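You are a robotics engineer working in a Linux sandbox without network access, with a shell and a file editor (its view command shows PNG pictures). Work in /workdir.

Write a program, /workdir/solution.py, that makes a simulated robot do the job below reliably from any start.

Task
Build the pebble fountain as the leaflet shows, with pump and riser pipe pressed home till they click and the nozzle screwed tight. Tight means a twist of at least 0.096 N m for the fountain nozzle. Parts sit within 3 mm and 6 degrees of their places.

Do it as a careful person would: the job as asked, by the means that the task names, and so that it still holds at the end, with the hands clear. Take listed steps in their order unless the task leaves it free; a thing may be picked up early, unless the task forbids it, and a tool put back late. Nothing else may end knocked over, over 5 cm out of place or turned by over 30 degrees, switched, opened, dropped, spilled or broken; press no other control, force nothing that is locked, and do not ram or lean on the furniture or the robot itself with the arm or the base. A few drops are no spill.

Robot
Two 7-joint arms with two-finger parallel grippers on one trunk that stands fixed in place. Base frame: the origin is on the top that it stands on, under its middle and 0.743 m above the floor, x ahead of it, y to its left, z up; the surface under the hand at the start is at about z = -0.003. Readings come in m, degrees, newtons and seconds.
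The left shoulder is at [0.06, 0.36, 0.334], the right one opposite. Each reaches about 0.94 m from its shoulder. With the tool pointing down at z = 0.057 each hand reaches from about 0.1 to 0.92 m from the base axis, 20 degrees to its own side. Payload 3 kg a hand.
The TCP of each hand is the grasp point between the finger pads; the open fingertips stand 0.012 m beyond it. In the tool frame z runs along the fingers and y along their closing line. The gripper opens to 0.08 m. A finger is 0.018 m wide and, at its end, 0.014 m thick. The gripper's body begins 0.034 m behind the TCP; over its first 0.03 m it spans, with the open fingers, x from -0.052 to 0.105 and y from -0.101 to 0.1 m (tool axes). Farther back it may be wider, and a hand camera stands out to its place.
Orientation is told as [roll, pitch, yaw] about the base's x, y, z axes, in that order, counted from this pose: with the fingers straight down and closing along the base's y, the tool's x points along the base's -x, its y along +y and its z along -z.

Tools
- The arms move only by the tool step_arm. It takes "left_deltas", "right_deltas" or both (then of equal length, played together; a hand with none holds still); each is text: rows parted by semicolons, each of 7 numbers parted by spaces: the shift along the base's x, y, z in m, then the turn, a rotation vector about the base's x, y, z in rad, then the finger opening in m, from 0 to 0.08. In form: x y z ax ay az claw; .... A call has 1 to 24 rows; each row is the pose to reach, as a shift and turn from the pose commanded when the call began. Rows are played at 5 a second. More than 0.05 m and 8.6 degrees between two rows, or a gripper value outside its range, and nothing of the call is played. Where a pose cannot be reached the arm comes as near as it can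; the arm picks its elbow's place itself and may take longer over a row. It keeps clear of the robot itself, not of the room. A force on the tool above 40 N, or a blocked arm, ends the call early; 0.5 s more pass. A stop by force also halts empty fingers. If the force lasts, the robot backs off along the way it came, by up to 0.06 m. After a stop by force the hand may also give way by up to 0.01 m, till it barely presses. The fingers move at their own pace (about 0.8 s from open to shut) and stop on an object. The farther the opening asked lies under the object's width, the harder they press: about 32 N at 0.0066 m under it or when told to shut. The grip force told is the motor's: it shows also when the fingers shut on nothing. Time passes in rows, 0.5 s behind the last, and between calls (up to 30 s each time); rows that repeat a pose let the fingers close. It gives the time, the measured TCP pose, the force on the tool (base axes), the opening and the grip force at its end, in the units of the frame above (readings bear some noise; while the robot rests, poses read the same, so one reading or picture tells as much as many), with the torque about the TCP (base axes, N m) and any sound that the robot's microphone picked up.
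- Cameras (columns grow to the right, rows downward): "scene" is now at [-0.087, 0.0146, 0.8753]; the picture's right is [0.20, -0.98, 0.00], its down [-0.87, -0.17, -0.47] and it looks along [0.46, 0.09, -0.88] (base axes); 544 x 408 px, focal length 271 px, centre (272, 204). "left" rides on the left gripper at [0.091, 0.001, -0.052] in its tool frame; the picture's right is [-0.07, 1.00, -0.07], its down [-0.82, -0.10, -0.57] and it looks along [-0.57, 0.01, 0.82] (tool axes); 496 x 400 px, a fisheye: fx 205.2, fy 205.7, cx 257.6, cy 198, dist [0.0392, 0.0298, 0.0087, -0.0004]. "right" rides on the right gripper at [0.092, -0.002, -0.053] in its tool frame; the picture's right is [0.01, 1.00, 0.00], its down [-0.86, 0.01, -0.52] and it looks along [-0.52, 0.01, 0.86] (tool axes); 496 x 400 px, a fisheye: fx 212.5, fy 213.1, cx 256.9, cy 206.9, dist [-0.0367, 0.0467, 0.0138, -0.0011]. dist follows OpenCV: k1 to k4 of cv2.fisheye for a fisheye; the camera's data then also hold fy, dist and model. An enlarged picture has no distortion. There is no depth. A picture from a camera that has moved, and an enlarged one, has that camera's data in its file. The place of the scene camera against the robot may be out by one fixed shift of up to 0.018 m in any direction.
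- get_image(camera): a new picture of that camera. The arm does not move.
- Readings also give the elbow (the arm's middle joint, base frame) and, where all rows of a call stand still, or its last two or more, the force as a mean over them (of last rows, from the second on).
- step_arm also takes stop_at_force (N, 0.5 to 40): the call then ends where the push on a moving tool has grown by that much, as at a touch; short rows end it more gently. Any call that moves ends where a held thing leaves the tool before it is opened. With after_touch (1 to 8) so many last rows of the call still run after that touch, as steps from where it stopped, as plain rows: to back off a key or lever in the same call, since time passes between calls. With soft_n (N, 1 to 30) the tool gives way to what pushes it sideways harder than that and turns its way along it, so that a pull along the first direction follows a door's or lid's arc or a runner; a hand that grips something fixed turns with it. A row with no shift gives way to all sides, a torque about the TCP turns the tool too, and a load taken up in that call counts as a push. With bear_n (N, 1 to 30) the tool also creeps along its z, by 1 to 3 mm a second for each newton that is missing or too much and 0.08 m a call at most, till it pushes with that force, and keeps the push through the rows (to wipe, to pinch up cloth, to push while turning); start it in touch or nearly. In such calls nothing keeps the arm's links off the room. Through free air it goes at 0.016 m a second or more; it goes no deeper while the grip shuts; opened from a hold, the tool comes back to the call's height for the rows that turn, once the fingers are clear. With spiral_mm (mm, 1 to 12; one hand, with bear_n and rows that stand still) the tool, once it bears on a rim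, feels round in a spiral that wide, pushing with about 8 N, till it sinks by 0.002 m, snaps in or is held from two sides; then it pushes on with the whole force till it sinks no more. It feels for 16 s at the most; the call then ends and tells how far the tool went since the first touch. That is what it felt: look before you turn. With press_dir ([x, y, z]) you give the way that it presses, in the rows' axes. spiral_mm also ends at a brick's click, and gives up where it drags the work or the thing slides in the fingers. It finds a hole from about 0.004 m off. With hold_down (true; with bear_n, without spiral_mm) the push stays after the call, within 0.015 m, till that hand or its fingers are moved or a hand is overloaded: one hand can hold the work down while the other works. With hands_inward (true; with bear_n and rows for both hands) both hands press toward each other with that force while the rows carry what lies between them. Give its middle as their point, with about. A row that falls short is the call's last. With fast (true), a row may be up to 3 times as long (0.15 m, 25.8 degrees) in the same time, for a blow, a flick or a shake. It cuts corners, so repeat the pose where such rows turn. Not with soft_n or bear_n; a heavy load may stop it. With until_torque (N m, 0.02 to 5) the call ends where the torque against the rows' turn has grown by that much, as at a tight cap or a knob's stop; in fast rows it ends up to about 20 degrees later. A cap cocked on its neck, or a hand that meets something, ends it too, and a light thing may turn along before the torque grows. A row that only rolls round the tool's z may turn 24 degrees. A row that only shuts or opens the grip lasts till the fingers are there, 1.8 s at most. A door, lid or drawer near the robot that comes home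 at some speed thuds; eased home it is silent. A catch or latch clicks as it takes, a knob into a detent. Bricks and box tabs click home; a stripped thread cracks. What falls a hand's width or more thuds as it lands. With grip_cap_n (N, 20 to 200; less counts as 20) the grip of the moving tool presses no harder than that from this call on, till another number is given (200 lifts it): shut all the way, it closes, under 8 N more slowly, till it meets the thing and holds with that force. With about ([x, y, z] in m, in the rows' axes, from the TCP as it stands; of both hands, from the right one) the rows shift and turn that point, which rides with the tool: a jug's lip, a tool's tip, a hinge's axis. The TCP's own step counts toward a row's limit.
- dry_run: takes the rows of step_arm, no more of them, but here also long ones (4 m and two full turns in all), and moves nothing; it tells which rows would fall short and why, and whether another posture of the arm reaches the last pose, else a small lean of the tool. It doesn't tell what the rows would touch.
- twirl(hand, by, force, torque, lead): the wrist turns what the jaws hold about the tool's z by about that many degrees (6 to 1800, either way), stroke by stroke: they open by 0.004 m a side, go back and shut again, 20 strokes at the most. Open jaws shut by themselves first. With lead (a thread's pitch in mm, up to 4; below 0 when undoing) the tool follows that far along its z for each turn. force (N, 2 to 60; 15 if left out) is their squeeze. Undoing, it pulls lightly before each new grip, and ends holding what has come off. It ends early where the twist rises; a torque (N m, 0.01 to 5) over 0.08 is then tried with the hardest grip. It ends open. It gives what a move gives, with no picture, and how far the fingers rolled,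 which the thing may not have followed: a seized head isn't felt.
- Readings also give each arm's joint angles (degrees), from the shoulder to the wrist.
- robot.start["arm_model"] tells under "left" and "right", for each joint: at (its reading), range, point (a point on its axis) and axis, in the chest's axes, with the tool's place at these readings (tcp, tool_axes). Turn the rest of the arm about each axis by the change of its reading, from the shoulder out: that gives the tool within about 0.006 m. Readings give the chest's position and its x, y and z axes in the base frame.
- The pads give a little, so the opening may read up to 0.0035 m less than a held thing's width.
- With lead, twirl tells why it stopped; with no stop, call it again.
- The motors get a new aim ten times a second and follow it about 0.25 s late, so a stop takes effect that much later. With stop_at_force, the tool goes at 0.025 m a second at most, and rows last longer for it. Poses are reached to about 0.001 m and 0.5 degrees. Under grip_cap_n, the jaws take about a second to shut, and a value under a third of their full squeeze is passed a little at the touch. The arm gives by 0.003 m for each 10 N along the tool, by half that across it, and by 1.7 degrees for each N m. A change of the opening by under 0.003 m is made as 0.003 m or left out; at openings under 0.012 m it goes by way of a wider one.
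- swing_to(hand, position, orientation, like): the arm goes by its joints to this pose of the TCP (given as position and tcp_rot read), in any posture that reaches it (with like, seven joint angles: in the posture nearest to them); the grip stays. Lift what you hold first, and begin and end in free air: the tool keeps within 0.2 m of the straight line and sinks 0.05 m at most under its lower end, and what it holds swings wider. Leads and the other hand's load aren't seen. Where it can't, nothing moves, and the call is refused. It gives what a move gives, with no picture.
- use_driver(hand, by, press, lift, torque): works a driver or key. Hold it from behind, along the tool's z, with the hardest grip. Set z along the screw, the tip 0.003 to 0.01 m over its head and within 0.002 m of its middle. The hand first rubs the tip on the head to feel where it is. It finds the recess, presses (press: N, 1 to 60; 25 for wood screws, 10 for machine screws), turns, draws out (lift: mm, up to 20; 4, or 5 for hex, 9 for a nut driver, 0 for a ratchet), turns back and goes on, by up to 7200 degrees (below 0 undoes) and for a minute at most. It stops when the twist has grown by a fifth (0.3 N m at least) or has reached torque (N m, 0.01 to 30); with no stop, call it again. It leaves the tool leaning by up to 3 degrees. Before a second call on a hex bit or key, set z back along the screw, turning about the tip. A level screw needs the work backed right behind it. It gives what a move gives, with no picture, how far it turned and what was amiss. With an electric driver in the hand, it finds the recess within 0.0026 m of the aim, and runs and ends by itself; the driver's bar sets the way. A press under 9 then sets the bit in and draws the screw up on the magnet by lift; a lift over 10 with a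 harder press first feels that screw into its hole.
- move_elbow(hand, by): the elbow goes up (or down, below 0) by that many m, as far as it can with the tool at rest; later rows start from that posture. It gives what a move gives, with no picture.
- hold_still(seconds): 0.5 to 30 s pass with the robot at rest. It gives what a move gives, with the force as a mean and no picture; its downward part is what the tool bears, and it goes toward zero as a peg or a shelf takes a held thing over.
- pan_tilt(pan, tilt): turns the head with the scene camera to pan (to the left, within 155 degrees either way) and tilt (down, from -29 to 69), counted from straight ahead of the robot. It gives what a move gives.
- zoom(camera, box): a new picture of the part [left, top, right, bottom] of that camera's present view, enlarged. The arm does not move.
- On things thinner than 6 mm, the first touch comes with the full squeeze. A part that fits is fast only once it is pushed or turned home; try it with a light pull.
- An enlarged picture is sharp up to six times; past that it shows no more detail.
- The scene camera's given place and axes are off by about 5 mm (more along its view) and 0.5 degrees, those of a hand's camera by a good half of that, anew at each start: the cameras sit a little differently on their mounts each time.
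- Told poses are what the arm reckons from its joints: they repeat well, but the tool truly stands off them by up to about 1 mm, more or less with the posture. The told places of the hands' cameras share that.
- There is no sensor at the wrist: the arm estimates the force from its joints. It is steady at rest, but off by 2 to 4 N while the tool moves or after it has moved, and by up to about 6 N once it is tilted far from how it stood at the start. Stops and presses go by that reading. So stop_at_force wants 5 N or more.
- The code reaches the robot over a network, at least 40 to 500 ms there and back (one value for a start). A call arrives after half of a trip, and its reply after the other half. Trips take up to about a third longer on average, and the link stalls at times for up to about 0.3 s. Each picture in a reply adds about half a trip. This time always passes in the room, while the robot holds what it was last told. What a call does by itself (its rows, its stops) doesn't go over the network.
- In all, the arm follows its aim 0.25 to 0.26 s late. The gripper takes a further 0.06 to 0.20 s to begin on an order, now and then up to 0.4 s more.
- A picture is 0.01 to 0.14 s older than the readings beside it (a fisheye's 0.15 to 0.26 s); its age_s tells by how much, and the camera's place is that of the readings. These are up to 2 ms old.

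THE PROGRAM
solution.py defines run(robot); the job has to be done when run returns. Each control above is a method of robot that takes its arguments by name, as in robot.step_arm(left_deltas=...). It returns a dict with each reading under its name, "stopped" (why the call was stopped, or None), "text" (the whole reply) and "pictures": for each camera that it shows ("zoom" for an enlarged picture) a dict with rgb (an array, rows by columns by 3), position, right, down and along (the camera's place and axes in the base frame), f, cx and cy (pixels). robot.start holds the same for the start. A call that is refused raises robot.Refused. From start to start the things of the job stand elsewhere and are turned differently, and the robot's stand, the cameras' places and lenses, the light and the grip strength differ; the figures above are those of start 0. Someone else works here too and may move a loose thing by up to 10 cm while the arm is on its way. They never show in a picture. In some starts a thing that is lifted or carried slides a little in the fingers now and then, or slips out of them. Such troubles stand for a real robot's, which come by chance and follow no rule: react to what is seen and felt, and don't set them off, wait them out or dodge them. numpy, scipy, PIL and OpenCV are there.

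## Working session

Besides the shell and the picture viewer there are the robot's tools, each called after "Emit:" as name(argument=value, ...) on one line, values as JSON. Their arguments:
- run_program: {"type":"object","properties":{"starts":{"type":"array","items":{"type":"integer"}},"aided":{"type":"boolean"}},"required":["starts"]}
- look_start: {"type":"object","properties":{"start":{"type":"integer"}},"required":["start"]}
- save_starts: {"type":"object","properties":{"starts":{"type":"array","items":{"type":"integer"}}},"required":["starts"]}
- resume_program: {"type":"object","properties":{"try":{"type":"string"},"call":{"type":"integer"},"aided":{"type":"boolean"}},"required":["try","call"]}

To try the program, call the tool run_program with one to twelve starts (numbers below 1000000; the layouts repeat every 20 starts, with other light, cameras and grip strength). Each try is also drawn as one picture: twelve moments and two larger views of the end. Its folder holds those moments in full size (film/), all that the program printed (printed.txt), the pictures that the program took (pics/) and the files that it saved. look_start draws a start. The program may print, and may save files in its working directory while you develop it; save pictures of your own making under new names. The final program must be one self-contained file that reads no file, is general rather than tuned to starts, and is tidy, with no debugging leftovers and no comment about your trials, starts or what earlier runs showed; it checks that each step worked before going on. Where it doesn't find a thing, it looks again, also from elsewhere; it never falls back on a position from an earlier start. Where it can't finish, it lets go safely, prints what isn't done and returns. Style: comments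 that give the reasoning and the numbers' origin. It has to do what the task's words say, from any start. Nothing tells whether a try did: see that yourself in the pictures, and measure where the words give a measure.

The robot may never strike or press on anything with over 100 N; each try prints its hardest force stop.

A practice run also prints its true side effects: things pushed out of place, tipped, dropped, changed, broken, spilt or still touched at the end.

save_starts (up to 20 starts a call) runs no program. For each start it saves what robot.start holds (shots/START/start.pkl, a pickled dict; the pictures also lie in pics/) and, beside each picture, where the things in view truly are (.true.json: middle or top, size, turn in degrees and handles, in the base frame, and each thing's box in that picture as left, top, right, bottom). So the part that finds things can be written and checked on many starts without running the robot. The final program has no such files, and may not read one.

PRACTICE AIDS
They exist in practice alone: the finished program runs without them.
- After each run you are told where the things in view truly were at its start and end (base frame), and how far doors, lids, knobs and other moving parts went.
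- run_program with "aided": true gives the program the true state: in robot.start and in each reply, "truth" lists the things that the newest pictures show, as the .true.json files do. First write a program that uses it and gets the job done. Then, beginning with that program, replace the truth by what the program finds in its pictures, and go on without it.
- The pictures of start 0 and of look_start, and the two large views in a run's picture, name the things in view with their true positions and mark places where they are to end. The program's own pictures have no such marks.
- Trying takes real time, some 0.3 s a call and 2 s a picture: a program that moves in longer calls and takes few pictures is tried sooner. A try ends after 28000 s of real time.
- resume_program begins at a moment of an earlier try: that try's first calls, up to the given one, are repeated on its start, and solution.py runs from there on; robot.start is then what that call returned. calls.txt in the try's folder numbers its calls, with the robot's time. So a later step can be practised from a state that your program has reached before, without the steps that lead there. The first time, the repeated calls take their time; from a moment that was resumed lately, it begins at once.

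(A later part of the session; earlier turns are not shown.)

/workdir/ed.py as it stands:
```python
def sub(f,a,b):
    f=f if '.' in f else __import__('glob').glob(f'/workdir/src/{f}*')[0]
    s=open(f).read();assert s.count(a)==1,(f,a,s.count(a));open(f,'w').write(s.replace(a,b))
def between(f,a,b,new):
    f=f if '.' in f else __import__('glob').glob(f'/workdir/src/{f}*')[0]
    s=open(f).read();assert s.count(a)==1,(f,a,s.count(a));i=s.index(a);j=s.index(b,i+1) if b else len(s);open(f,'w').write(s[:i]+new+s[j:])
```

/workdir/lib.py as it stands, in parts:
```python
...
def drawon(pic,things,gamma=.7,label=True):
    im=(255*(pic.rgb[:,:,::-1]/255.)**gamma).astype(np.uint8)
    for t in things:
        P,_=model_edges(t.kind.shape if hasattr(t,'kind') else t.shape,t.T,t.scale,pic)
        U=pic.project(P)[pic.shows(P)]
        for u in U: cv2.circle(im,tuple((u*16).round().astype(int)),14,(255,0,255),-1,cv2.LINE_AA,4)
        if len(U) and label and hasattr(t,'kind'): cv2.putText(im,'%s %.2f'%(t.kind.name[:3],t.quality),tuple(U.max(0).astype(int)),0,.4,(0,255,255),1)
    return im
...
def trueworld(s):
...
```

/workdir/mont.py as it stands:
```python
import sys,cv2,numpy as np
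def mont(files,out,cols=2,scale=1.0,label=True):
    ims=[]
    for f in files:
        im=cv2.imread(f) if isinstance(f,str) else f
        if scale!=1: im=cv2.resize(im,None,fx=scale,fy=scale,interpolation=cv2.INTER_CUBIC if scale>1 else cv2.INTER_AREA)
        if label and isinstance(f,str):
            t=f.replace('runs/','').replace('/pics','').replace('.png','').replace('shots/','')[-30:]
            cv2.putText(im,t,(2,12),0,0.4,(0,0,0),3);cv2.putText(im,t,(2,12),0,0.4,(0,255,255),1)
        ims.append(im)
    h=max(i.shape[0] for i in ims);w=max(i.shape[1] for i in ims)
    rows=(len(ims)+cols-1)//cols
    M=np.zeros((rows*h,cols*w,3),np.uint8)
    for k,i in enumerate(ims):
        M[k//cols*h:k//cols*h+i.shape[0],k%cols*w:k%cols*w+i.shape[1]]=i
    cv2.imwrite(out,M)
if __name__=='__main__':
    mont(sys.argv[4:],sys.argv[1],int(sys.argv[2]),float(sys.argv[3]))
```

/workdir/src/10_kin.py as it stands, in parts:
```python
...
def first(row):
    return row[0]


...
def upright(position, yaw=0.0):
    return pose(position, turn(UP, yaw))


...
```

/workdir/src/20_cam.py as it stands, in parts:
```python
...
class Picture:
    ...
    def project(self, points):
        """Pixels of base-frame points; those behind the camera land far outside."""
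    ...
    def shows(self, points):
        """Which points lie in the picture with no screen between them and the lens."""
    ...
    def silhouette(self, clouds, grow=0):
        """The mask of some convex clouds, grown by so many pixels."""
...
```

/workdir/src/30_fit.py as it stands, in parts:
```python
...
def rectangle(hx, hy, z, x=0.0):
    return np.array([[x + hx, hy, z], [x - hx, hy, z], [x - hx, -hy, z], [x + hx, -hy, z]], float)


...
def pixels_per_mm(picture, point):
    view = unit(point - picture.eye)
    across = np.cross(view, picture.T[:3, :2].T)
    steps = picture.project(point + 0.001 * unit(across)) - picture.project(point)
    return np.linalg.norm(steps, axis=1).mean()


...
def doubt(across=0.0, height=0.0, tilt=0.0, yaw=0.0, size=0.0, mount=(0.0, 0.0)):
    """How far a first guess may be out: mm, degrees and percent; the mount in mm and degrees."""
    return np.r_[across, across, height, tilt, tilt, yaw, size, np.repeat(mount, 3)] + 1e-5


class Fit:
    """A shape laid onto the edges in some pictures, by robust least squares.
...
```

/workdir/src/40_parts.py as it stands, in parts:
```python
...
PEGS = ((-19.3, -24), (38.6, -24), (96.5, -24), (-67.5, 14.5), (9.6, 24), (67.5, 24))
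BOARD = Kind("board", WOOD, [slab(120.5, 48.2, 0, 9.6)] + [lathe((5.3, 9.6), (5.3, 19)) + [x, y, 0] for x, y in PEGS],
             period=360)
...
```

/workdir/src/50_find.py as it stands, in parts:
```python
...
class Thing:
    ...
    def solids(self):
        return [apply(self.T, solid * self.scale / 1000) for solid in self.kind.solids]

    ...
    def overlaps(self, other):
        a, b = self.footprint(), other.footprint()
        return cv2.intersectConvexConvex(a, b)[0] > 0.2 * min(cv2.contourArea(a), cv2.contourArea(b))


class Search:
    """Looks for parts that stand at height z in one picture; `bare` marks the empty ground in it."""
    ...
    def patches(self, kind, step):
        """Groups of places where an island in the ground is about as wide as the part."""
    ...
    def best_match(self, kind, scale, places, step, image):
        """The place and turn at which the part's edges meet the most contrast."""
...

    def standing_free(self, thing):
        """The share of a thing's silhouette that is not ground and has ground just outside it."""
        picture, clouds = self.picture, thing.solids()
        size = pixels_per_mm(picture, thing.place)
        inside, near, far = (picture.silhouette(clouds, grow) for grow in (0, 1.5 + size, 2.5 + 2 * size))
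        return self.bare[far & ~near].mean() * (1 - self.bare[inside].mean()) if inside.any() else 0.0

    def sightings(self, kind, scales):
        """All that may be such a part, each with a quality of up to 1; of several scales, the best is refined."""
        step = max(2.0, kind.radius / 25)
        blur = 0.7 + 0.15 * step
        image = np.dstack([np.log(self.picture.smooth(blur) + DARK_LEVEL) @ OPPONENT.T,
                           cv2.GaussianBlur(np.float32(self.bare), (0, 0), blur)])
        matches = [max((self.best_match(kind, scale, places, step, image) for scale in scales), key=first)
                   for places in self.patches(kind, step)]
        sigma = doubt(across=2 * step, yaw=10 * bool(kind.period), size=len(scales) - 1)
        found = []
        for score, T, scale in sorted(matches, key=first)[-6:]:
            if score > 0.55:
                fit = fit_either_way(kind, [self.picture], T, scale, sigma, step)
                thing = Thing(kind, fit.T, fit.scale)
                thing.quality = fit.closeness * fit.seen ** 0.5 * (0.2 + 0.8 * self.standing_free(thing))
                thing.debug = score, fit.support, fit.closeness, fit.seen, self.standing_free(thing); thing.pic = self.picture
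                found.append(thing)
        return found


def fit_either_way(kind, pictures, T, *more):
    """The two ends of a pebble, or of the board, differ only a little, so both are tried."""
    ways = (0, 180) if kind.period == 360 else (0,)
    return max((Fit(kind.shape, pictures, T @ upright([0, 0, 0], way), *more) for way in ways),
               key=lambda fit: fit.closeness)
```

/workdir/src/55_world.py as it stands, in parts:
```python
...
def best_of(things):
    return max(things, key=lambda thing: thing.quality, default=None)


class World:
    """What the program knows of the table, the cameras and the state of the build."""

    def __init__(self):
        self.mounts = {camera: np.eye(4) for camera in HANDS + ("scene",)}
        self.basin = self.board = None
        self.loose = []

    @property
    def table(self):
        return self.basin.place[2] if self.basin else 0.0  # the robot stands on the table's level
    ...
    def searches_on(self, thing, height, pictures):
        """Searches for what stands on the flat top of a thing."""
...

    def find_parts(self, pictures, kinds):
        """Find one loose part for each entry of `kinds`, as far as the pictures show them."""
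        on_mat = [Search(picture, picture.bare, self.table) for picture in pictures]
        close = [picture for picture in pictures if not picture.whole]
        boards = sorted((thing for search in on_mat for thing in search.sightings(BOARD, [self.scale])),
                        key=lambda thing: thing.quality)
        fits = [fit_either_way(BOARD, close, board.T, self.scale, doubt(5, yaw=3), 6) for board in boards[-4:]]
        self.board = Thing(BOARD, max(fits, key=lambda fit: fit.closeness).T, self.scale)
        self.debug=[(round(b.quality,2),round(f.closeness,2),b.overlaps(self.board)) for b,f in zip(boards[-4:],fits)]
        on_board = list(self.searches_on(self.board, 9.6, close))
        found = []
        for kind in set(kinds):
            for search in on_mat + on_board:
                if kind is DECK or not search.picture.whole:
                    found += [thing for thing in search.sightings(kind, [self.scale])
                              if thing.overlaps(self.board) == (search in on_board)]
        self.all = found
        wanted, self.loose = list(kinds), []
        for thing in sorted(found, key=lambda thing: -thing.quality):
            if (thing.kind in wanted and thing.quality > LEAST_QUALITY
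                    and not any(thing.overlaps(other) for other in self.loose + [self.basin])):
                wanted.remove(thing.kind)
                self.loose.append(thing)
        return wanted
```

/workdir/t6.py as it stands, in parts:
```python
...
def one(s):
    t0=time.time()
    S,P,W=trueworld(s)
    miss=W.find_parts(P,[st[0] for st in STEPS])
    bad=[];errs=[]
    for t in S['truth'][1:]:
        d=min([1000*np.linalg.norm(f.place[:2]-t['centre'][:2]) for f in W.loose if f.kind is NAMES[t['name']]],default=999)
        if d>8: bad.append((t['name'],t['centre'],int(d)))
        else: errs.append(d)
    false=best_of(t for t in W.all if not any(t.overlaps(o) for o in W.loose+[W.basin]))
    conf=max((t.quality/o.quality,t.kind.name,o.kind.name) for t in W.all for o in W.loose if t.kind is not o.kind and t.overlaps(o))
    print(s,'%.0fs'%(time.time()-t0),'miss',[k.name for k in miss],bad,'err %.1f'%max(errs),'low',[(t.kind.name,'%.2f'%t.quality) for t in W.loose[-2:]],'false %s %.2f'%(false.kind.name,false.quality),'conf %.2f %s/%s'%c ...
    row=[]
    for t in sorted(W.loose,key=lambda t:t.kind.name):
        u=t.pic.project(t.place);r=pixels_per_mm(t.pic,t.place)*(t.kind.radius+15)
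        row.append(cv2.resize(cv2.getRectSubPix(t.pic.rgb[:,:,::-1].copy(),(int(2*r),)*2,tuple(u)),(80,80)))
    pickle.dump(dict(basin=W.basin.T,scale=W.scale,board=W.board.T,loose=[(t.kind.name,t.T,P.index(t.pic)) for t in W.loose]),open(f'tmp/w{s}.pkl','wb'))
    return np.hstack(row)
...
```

View /workdir/tmp/a.png

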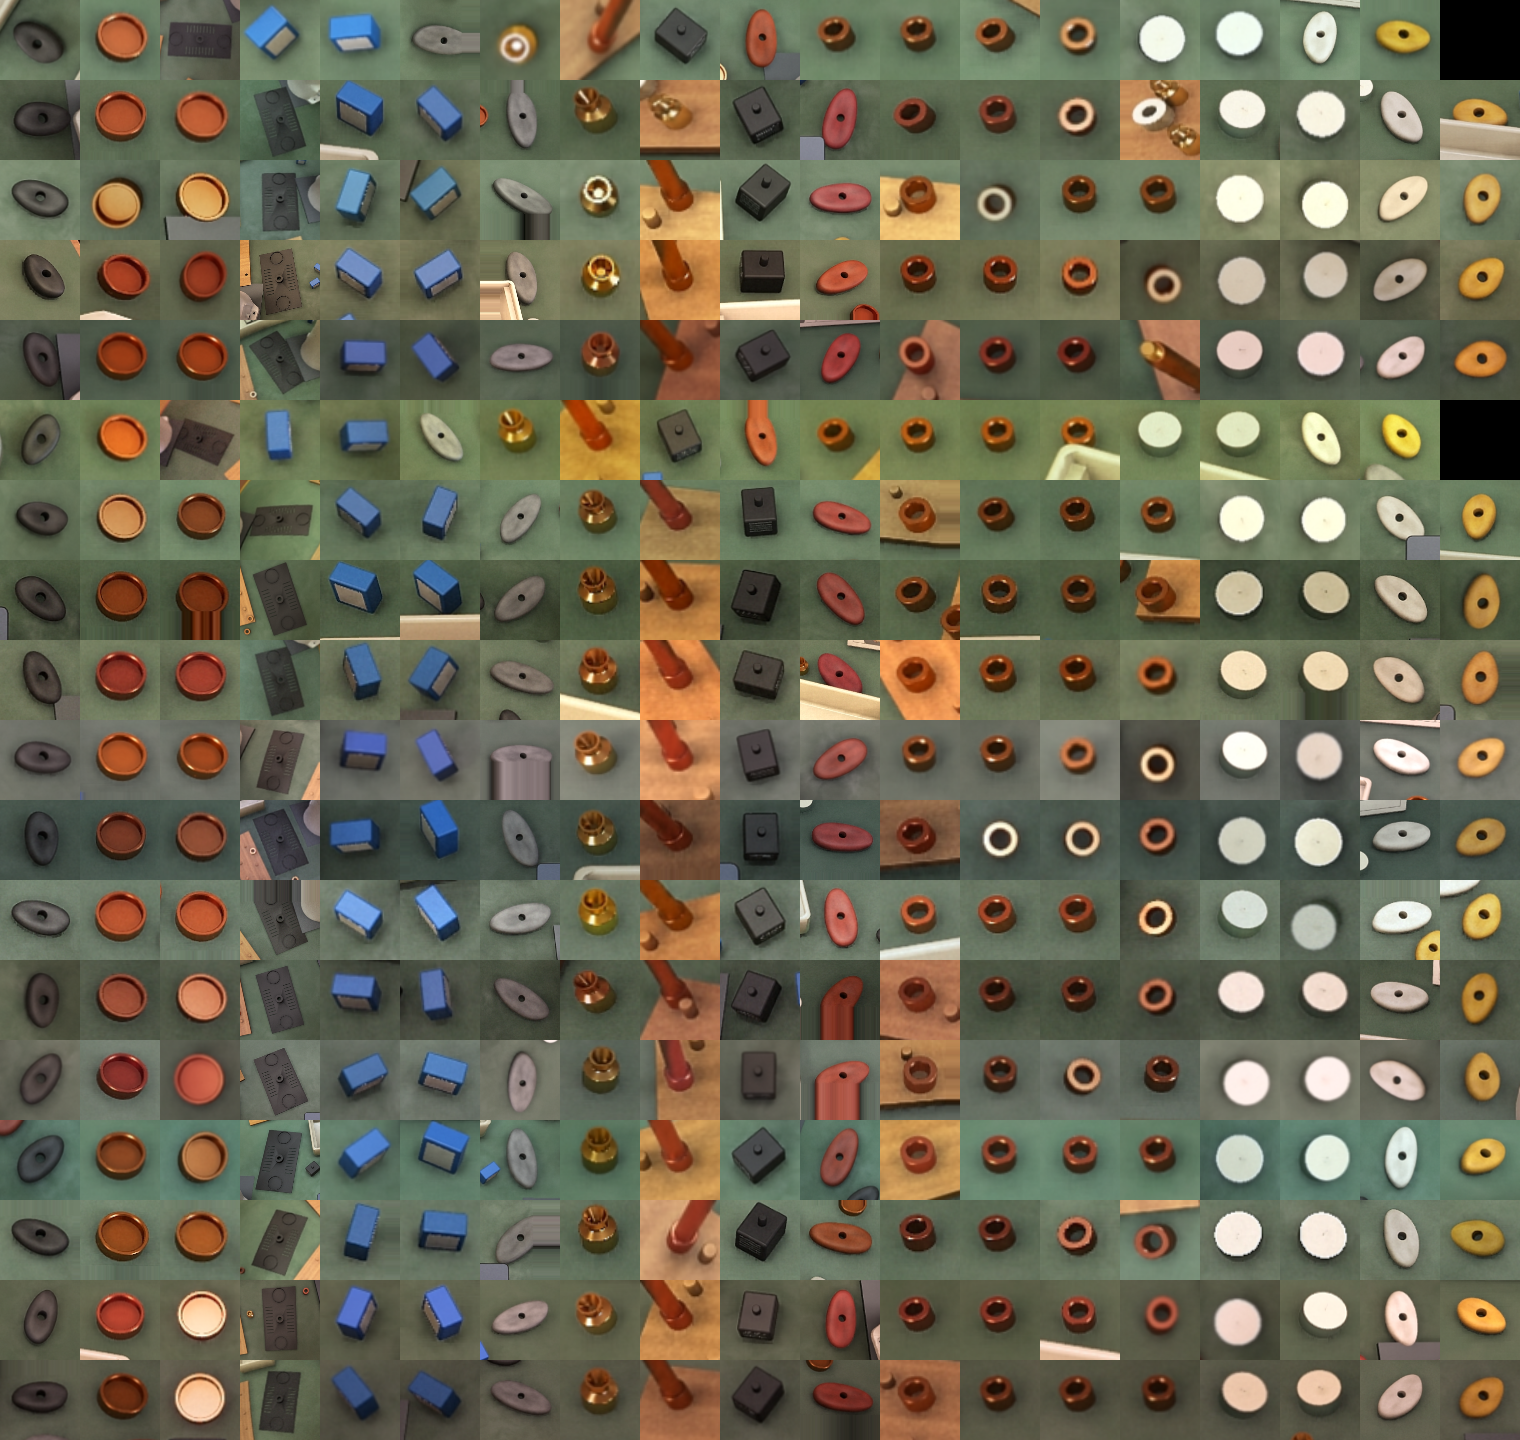

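```bash
cd /workdir && export OPENBLAS_NUM_THREADS=1 && cat > t7.py <<'EOF'
exec(open('lib.py').read())
rows=[]
for s,pt,kind in ((40,[.118,-.174],CUP),(45,[.16,-.264],CUP),(44,[.317,.509],RING),(41,[.402,.487],RING)):
    S,P,W=trueworld(s);pt=np.r_[pt,W.table];row=[]
    for i,p in enumerate(P):
        if p.whole or not p.shows(pt[None])[0]: continue
        u=p.project(pt);r=pixels_per_mm(p,pt)*(60 if s!=41 else 160)
        se=Search(p,p.bare,W.table,pt+rectangle(.06,.06,0))
        print(s,i,[len(x) for x in se.patches(kind,2)],[(round(t.quality,2),np.array(t.debug)) for t in se.sightings(kind,[W.scale])])
        for im in (p.rgb[:,:,::-1].copy(),np.dstack([p.bare*np.uint8(255)]*3)):
            row.append(cv2.resize(cv2.getRectSubPix(im,(int(2*r),)*2,tuple(u)),(150,150)))
    rows+= (row+[row[0]*0]*8)[:8]
mont(rows,'tmp/a.png',8,1)
EOF
python3 t7.py
```

```text
40 2 [172, 108, 98] [(np.float64(0.12), array([0.75, 0.42, 0.29, 1.  , 0.29])), (np.float64(0.24), array([0.84, 0.7 , 0.44, 1.  , 0.44]))]
45 1 [80] [(np.float64(0.31), array([1.06, 0.5 , 0.35, 0.83, 0.98]))]
45 2 [131, 82] [(np.float64(0.19), array([0.95, 0.48, 0.29, 1.  , 0.56])), (np.float64(0.37), array([1.12, 0.53, 0.4 , 0.86, 1.  ]))]
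44 10 [81, 17, 97, 65, 19, 80, 90] [(np.float64(0.09), array([0.64, 0.26, 0.17, 1.  , 0.43])), (np.float64(0.1), array([0.66, 0.35, 0.2 , 1.  , 0.38])), (np.float64(0.11), array([0.71, 0.41, 0.24, 1.  , 0.34])), (np.float64(0.14), array([0.84, 0.45, 0.31, 1.  , 0.34])), (np.float64(0.14), array([0.89, 0.43, 0.25, 1.  , 0.48]))]
41 3 [70, 28, 48, 112, 48] []
41 4 [63, 70, 41, 53] [(np.float64(0.15), array([0.58, 0.34, 0.25, 0.76, 0.6 ]))]
41 8 [87] [(np.float64(0.07), array([0.74, 0.19, 0.11, 1.  , 0.52]))]
41 10 [] []
41 12 [] []
```

View /workdir/tmp/a.png

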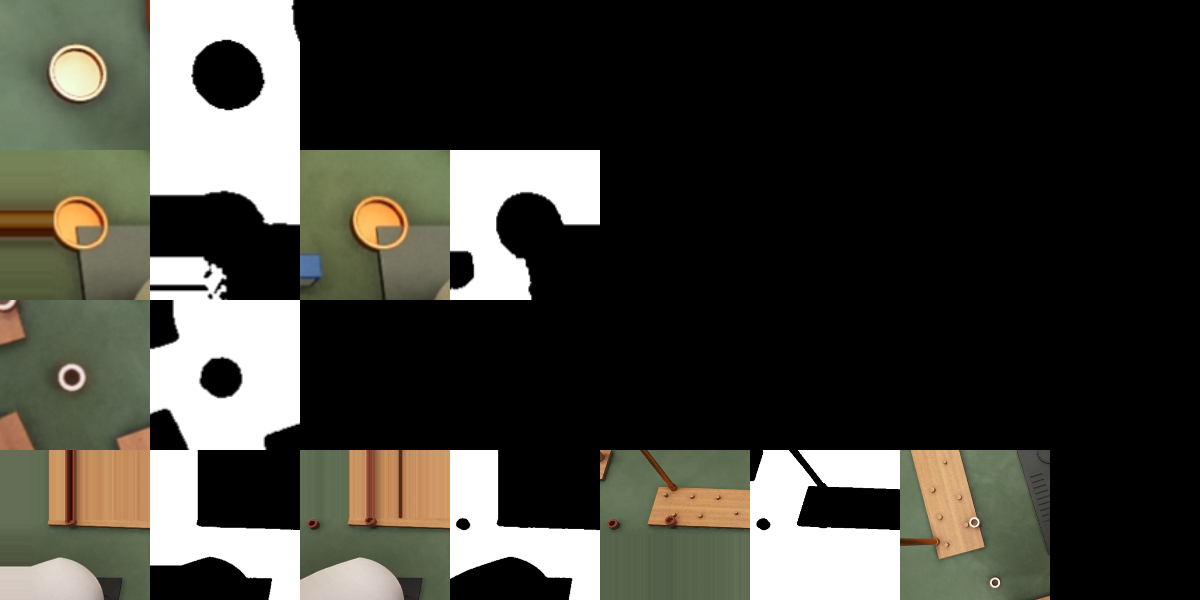

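```bash
cd /workdir && export OPENBLAS_NUM_THREADS=1 && cat > tmp/e.py <<'EOF'
from ed import *
between('50','    def standing_free','    def sightings','''    def standing_free(self, thing):
        """The share of a thing's silhouette that is not ground and has ground just outside it."""
        picture = self.picture
        inside = picture.silhouette(thing.solids())
        if not inside.any():
            return 0.0
        out = (cv2.distanceTransform(np.uint8(~inside), cv2.DIST_L2, 3) - 1.5) / pixels_per_mm(picture, thing.place)
        # A shiny part tints the ground for some 5 mm around it.
        return self.bare[(out > 3) & (out < 9)].mean() * (1 - self.bare[inside].mean())

''')
between('55','    def find_parts',None,'''    def find_board(self, searches, pictures):
        """Other kits have such boards as well; ours is the one with the pipe on it."""
        found = []
        for board in distinct(thing for search in searches for thing in search.sightings(BOARD, [self.scale]))[:3]:
            board.T = fit_either_way(BOARD, pictures, board.T, self.scale, doubt(5, yaw=3), 6).T
            pipes = [pipe.quality for search in self.searches_on(board, BOARD_TOP, pictures)
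                     for pipe in search.sightings(PIPE, [self.scale])]
            found.append(Thing(BOARD, board.T, self.scale, board.quality + 2 * max(pipes, default=0)))
        self.debug = [round(b.quality, 2) for b in found]
        self.board = best_of(found)

    def find_parts(self, pictures, kinds):
        """Find one loose part for each entry of `kinds`, as far as the pictures show them."""
        on_mat = [Search(picture, picture.bare, self.table) for picture in pictures]
        close = [picture for picture in pictures if not picture.whole]
        self.find_board(on_mat, close)
        on_board = list(self.searches_on(self.board, BOARD_TOP, close))
        found = []
        for kind in set(kinds):
            for search in on_mat + on_board:
                if kind is DECK or not search.picture.whole:
                    found += [thing for thing in search.sightings(kind, [self.scale])
                              if thing.overlaps(self.board) == (search in on_board)]
        self.all = found
        wanted, self.loose = list(kinds), []
        for thing in distinct(found, [self.basin]):
            if thing.kind in wanted:
                wanted.remove(thing.kind)
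                self.loose.append(thing)
        return wanted
''')
sub('55','''

class World''','''

def distinct(sightings, known=()):
    """The best sighting of each thing that is not yet known, best first."""
    kept = []
    for thing in sorted(sightings, key=lambda thing: -thing.quality):
        if thing.quality > LEAST_QUALITY and not any(thing.overlaps(other) for other in [*kept, *known]):
            kept.append(thing)
    return kept


class World''')
sub('40','BOARD = Kind','BOARD_TOP = 9.6\nBOARD = Kind')
sub('t6.py','[d for d in W.debug if not d[2]]','np.array(W.debug)')
EOF
PYTHONPATH=. python3 tmp/e.py && time python3 t6.py
```

```text
41 18s miss [] [] err 6.8 low [('pipe', '0.48'), ('yellow pebble', '0.37')] false filter 0.28 conf 0.58 ring/nozzle [1.48]
40 21s miss [] [('grey pebble', [0.361, -0.14, 0.006], 9)] err 7.7 low [('cup', '0.40'), ('nozzle', '0.36')] false filter 0.29 conf 0.87 ring/nozzle [1.31]
42 20s miss [] [] err 4.3 low [('yellow pebble', '0.51'), ('cup', '0.43')] false pipe 0.25 conf 0.68 ring/nozzle [1.64]
43 22s miss [] [('fountain deck', [0.174, 0.204, 0.007], 10)] err 5.0 low [('white pebble', '0.49'), ('cup', '0.46')] false filter 0.27 conf 0.54 tea light/cup [1.83 0.26]
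44 20s miss [] [('spacer ring', [0.317, 0.509, 0.0], 83)] err 4.8 low [('nozzle', '0.39'), ('ring', '0.28')] false pump 0.30 conf 0.93 ring/nozzle [1.31]
45 17s miss ['cup'] [('candle cup', [0.16, -0.264, -0.003], 120)] err 3.9 low [('ring', '0.42'), ('cup', '0.37')] false filter 0.28 conf 0.68 ring/nozzle [1.38]
46 21s miss [] [] err 7.3 low [('deck', '0.50'), ('grey pebble', '0.45')] false pump 0.23 conf 0.60 white pebble/grey pebble [1.57]
47 21s miss [] [] err 6.2 low [('grey pebble', '0.52'), ('pipe', '0.44')] false filter 0.29 conf 0.64 ring/pipe [1.4]
48 17s miss [] [] err 5.6 low [('nozzle', '0.46'), ('pipe', '0.44')] false filter 0.29 conf 0.66 ring/nozzle [1.37]
49 22s miss [] [] err 4.4 low [('nozzle', '0.53'), ('yellow pebble', '0.49')] false pump 0.21 conf 0.84 ring/nozzle [1.76]
52 20s miss [] [] err 4.0 low [('yellow pebble', '0.50'), ('grey pebble', '0.45')] false filter 0.27 conf 0.77 ring/nozzle [1.6]
53 18s miss [] [] err 4.7 low [('pipe', '0.44'), ('deck', '0.41')] false filter 0.29 conf 0.69 ring/nozzle [1.46]
54 19s miss [] [] err 5.6 low [('cup', '0.49'), ('pipe', '0.43')] false pump 0.30 conf 0.81 ring/nozzle [1.45]
55 24s miss [] [] err 3.4 low [('yellow pebble', '0.45'), ('cup', '0.42')] false yellow pebble 0.26 conf 0.68 ring/nozzle [1.68 0.31 0.74]
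56 23s miss [] [] err 4.0 low [('nozzle', '0.52'), ('pipe', '0.49')] false yellow pebble 0.28 conf 0.55 ring/nozzle [1.53]
57 21s miss [] [] err 4.6 low [('grey pebble', '0.48'), ('pipe', '0.37')] false filter 0.27 conf 0.85 ring/pipe [1.32]
58 20s miss [] [] err 7.2 low [('white pebble', '0.48'), ('cup', '0.36')] false filter 0.29 conf 0.82 tea light/cup [1.71]
59 16s miss [] [] err 4.7 low [('yellow pebble', '0.47'), ('pipe', '0.45')] false deck 0.20 conf 0.65 tea light/grey pebble [1.46]
real	3m2.295s
user	5m56.454s
sys	0m1.185s
```

```bash
cd /workdir && export OPENBLAS_NUM_THREADS=1 && cat > t7.py <<'EOF'
exec(open('lib.py').read())
rows=[]
for s,pt,kind,i in ((45,[.16,-.264],CUP,2),(44,[.317,.509],RING,10)):
    S,P,W=trueworld(s);pt=np.r_[pt,W.table];p=P[i]
    u=p.project(pt);r=pixels_per_mm(p,pt)*50
    se=Search(p,p.bare,W.table,pt+rectangle(.03,.03,0))
    T=se.sightings(kind,[W.scale])
    print(s,i,se.inland[35:45,35:45].max(),[(len(x),1000*(x.mean(0)-pt)) for x in se.patches(kind,2)],[(round(t.quality,2),np.array(t.debug),1000*(t.place-pt)) for t in T])
    rows.append(cv2.resize(cv2.getRectSubPix(drawon(p,T),(int(2*r),)*2,tuple(u)),(300,300)))
mont(rows,'tmp/a.png',2,1)
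EOF
python3 t7.py
```

```text
45 2 27.568996 [(131, array([-5.15, -3.91,  0.  ]))] [(np.float64(0.23), array([0.95, 0.48, 0.29, 1.  , 0.73]), array([-0.17,  2.34,  0.  ]))]
44 10 15.181399 [(99, array([-73.76, -63.26,  -0.  ])), (134, array([-36.71,  72.94,  -0.  ])), (65, array([ 2.91,  1.48, -0.  ])), (24, array([ 27.73, -76.  ,  -0.  ])), (76, array([ 35.82, -53.55,  -0.  ])), (89, array([63.97, 24.31, -0.  ]))] [(np.float64(0.1), array([0.64, 0.26, 0.17, 1.  , 0.52]), array([64.  , 17.66,  0.  ])), (np.float64(0.12), array([0.66, 0.35, 0.2 , 1.  , 0.51]), array([-21.83,  69.81,  -0.  ])), (np.float64(0.14), array([0.7 , 0.41, 0.24, 1.  , 0.48]), array([ 35.01, -51.66,  -0.  ])), (np.float64(0.16), array([0.84, 0.45, 0.31, 1.  , 0.39]), array([ 26.26, -72.88,  -0.  ])), (np.float64(0.2), array([0.89, 0.43, 0.25, 1.  , 0.77]), array([ 3.76,  6.41, -0.  ]))]
```

View /workdir/tmp/a.png

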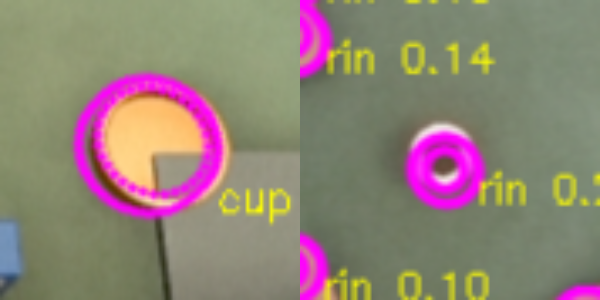

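```bash
cd /workdir && export OPENBLAS_NUM_THREADS=1 && cat > tmp/e.py <<'EOF'
from ed import *
between('50','        matches = [max(',None,'''        matches = [(*max((self.best_match(kind, scale, places, step, image) for scale in scales), key=first), places)
                   for places in self.patches(kind, step)]
        sigma = doubt(across=2 * step, yaw=10 * bool(kind.period), size=len(scales) - 1)
        found = []
        for score, T, scale, places in sorted(matches, key=first)[-5:]:
            if score > 0.55:
                # The circles of a round part also match each other, so its island's middle is tried too.
                guesses = [T] if kind.period else [T, upright(places.mean(0))]
                fit = best_fit(kind, [self.picture], guesses, scale, sigma, step)
                thing = Thing(kind, fit.T, fit.scale)
                thing.quality = fit.closeness * fit.seen ** 0.5 * (0.2 + 0.8 * self.standing_free(thing))
                thing.pic = self.picture  #DEV
                found.append(thing)
        return found


def best_fit(kind, pictures, guesses, *more):
    """The two ends of a pebble, or of the board, differ only a little, so both are tried."""
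    ways = (0, 180) if kind.period == 360 else (0,)
    return max((Fit(kind.shape, pictures, T @ upright([0, 0, 0], way), *more) for T in guesses for way in ways),
               key=lambda fit: fit.closeness)
''')
sub('55','fit_either_way(BOARD, pictures, board.T,','best_fit(BOARD, pictures, [board.T],')
sub('55','for b in found]','for b in found]  #DEV')
sub('55','self.all = found','self.all = found  #DEV')
EOF
PYTHONPATH=. python3 tmp/e.py && time python3 t6.py 40 44 45 58
```

```text
44 22s miss [] [] err 4.8 low [('deck', '0.44'), ('nozzle', '0.40')] false pump 0.30 conf 0.93 ring/nozzle [1.37]
40 22s miss ['nozzle'] [('grey pebble', [0.361, -0.14, 0.006], 9)] err 7.7 low [('grey pebble', '0.46'), ('pipe', '0.42')] false ring 0.50 conf 0.68 white pebble/grey pebble [1.31]
45 18s miss ['cup'] [('candle cup', [0.16, -0.264, -0.003], 120)] err 3.9 low [('ring', '0.42'), ('cup', '0.38')] false filter 0.28 conf 0.68 ring/nozzle [1.38]
58 21s miss [] [] err 7.2 low [('ring', '0.48'), ('white pebble', '0.48')] false filter 0.29 conf 0.96 ring/nozzle [1.71]
real	0m42.754s
user	1m21.156s
sys	0m0.526s
```

```bash
cd /workdir && export OPENBLAS_NUM_THREADS=1 && cat > t7.py <<'EOF'
exec(open('lib.py').read())
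S,P,W=trueworld(44)
mont([cv2.resize(p.rgb[:,:,::-1],(496,400)) for p in P if p.whole],'tmp/a.png',3,1)
EOF
python3 t7.py
```

```text
(no output)
```

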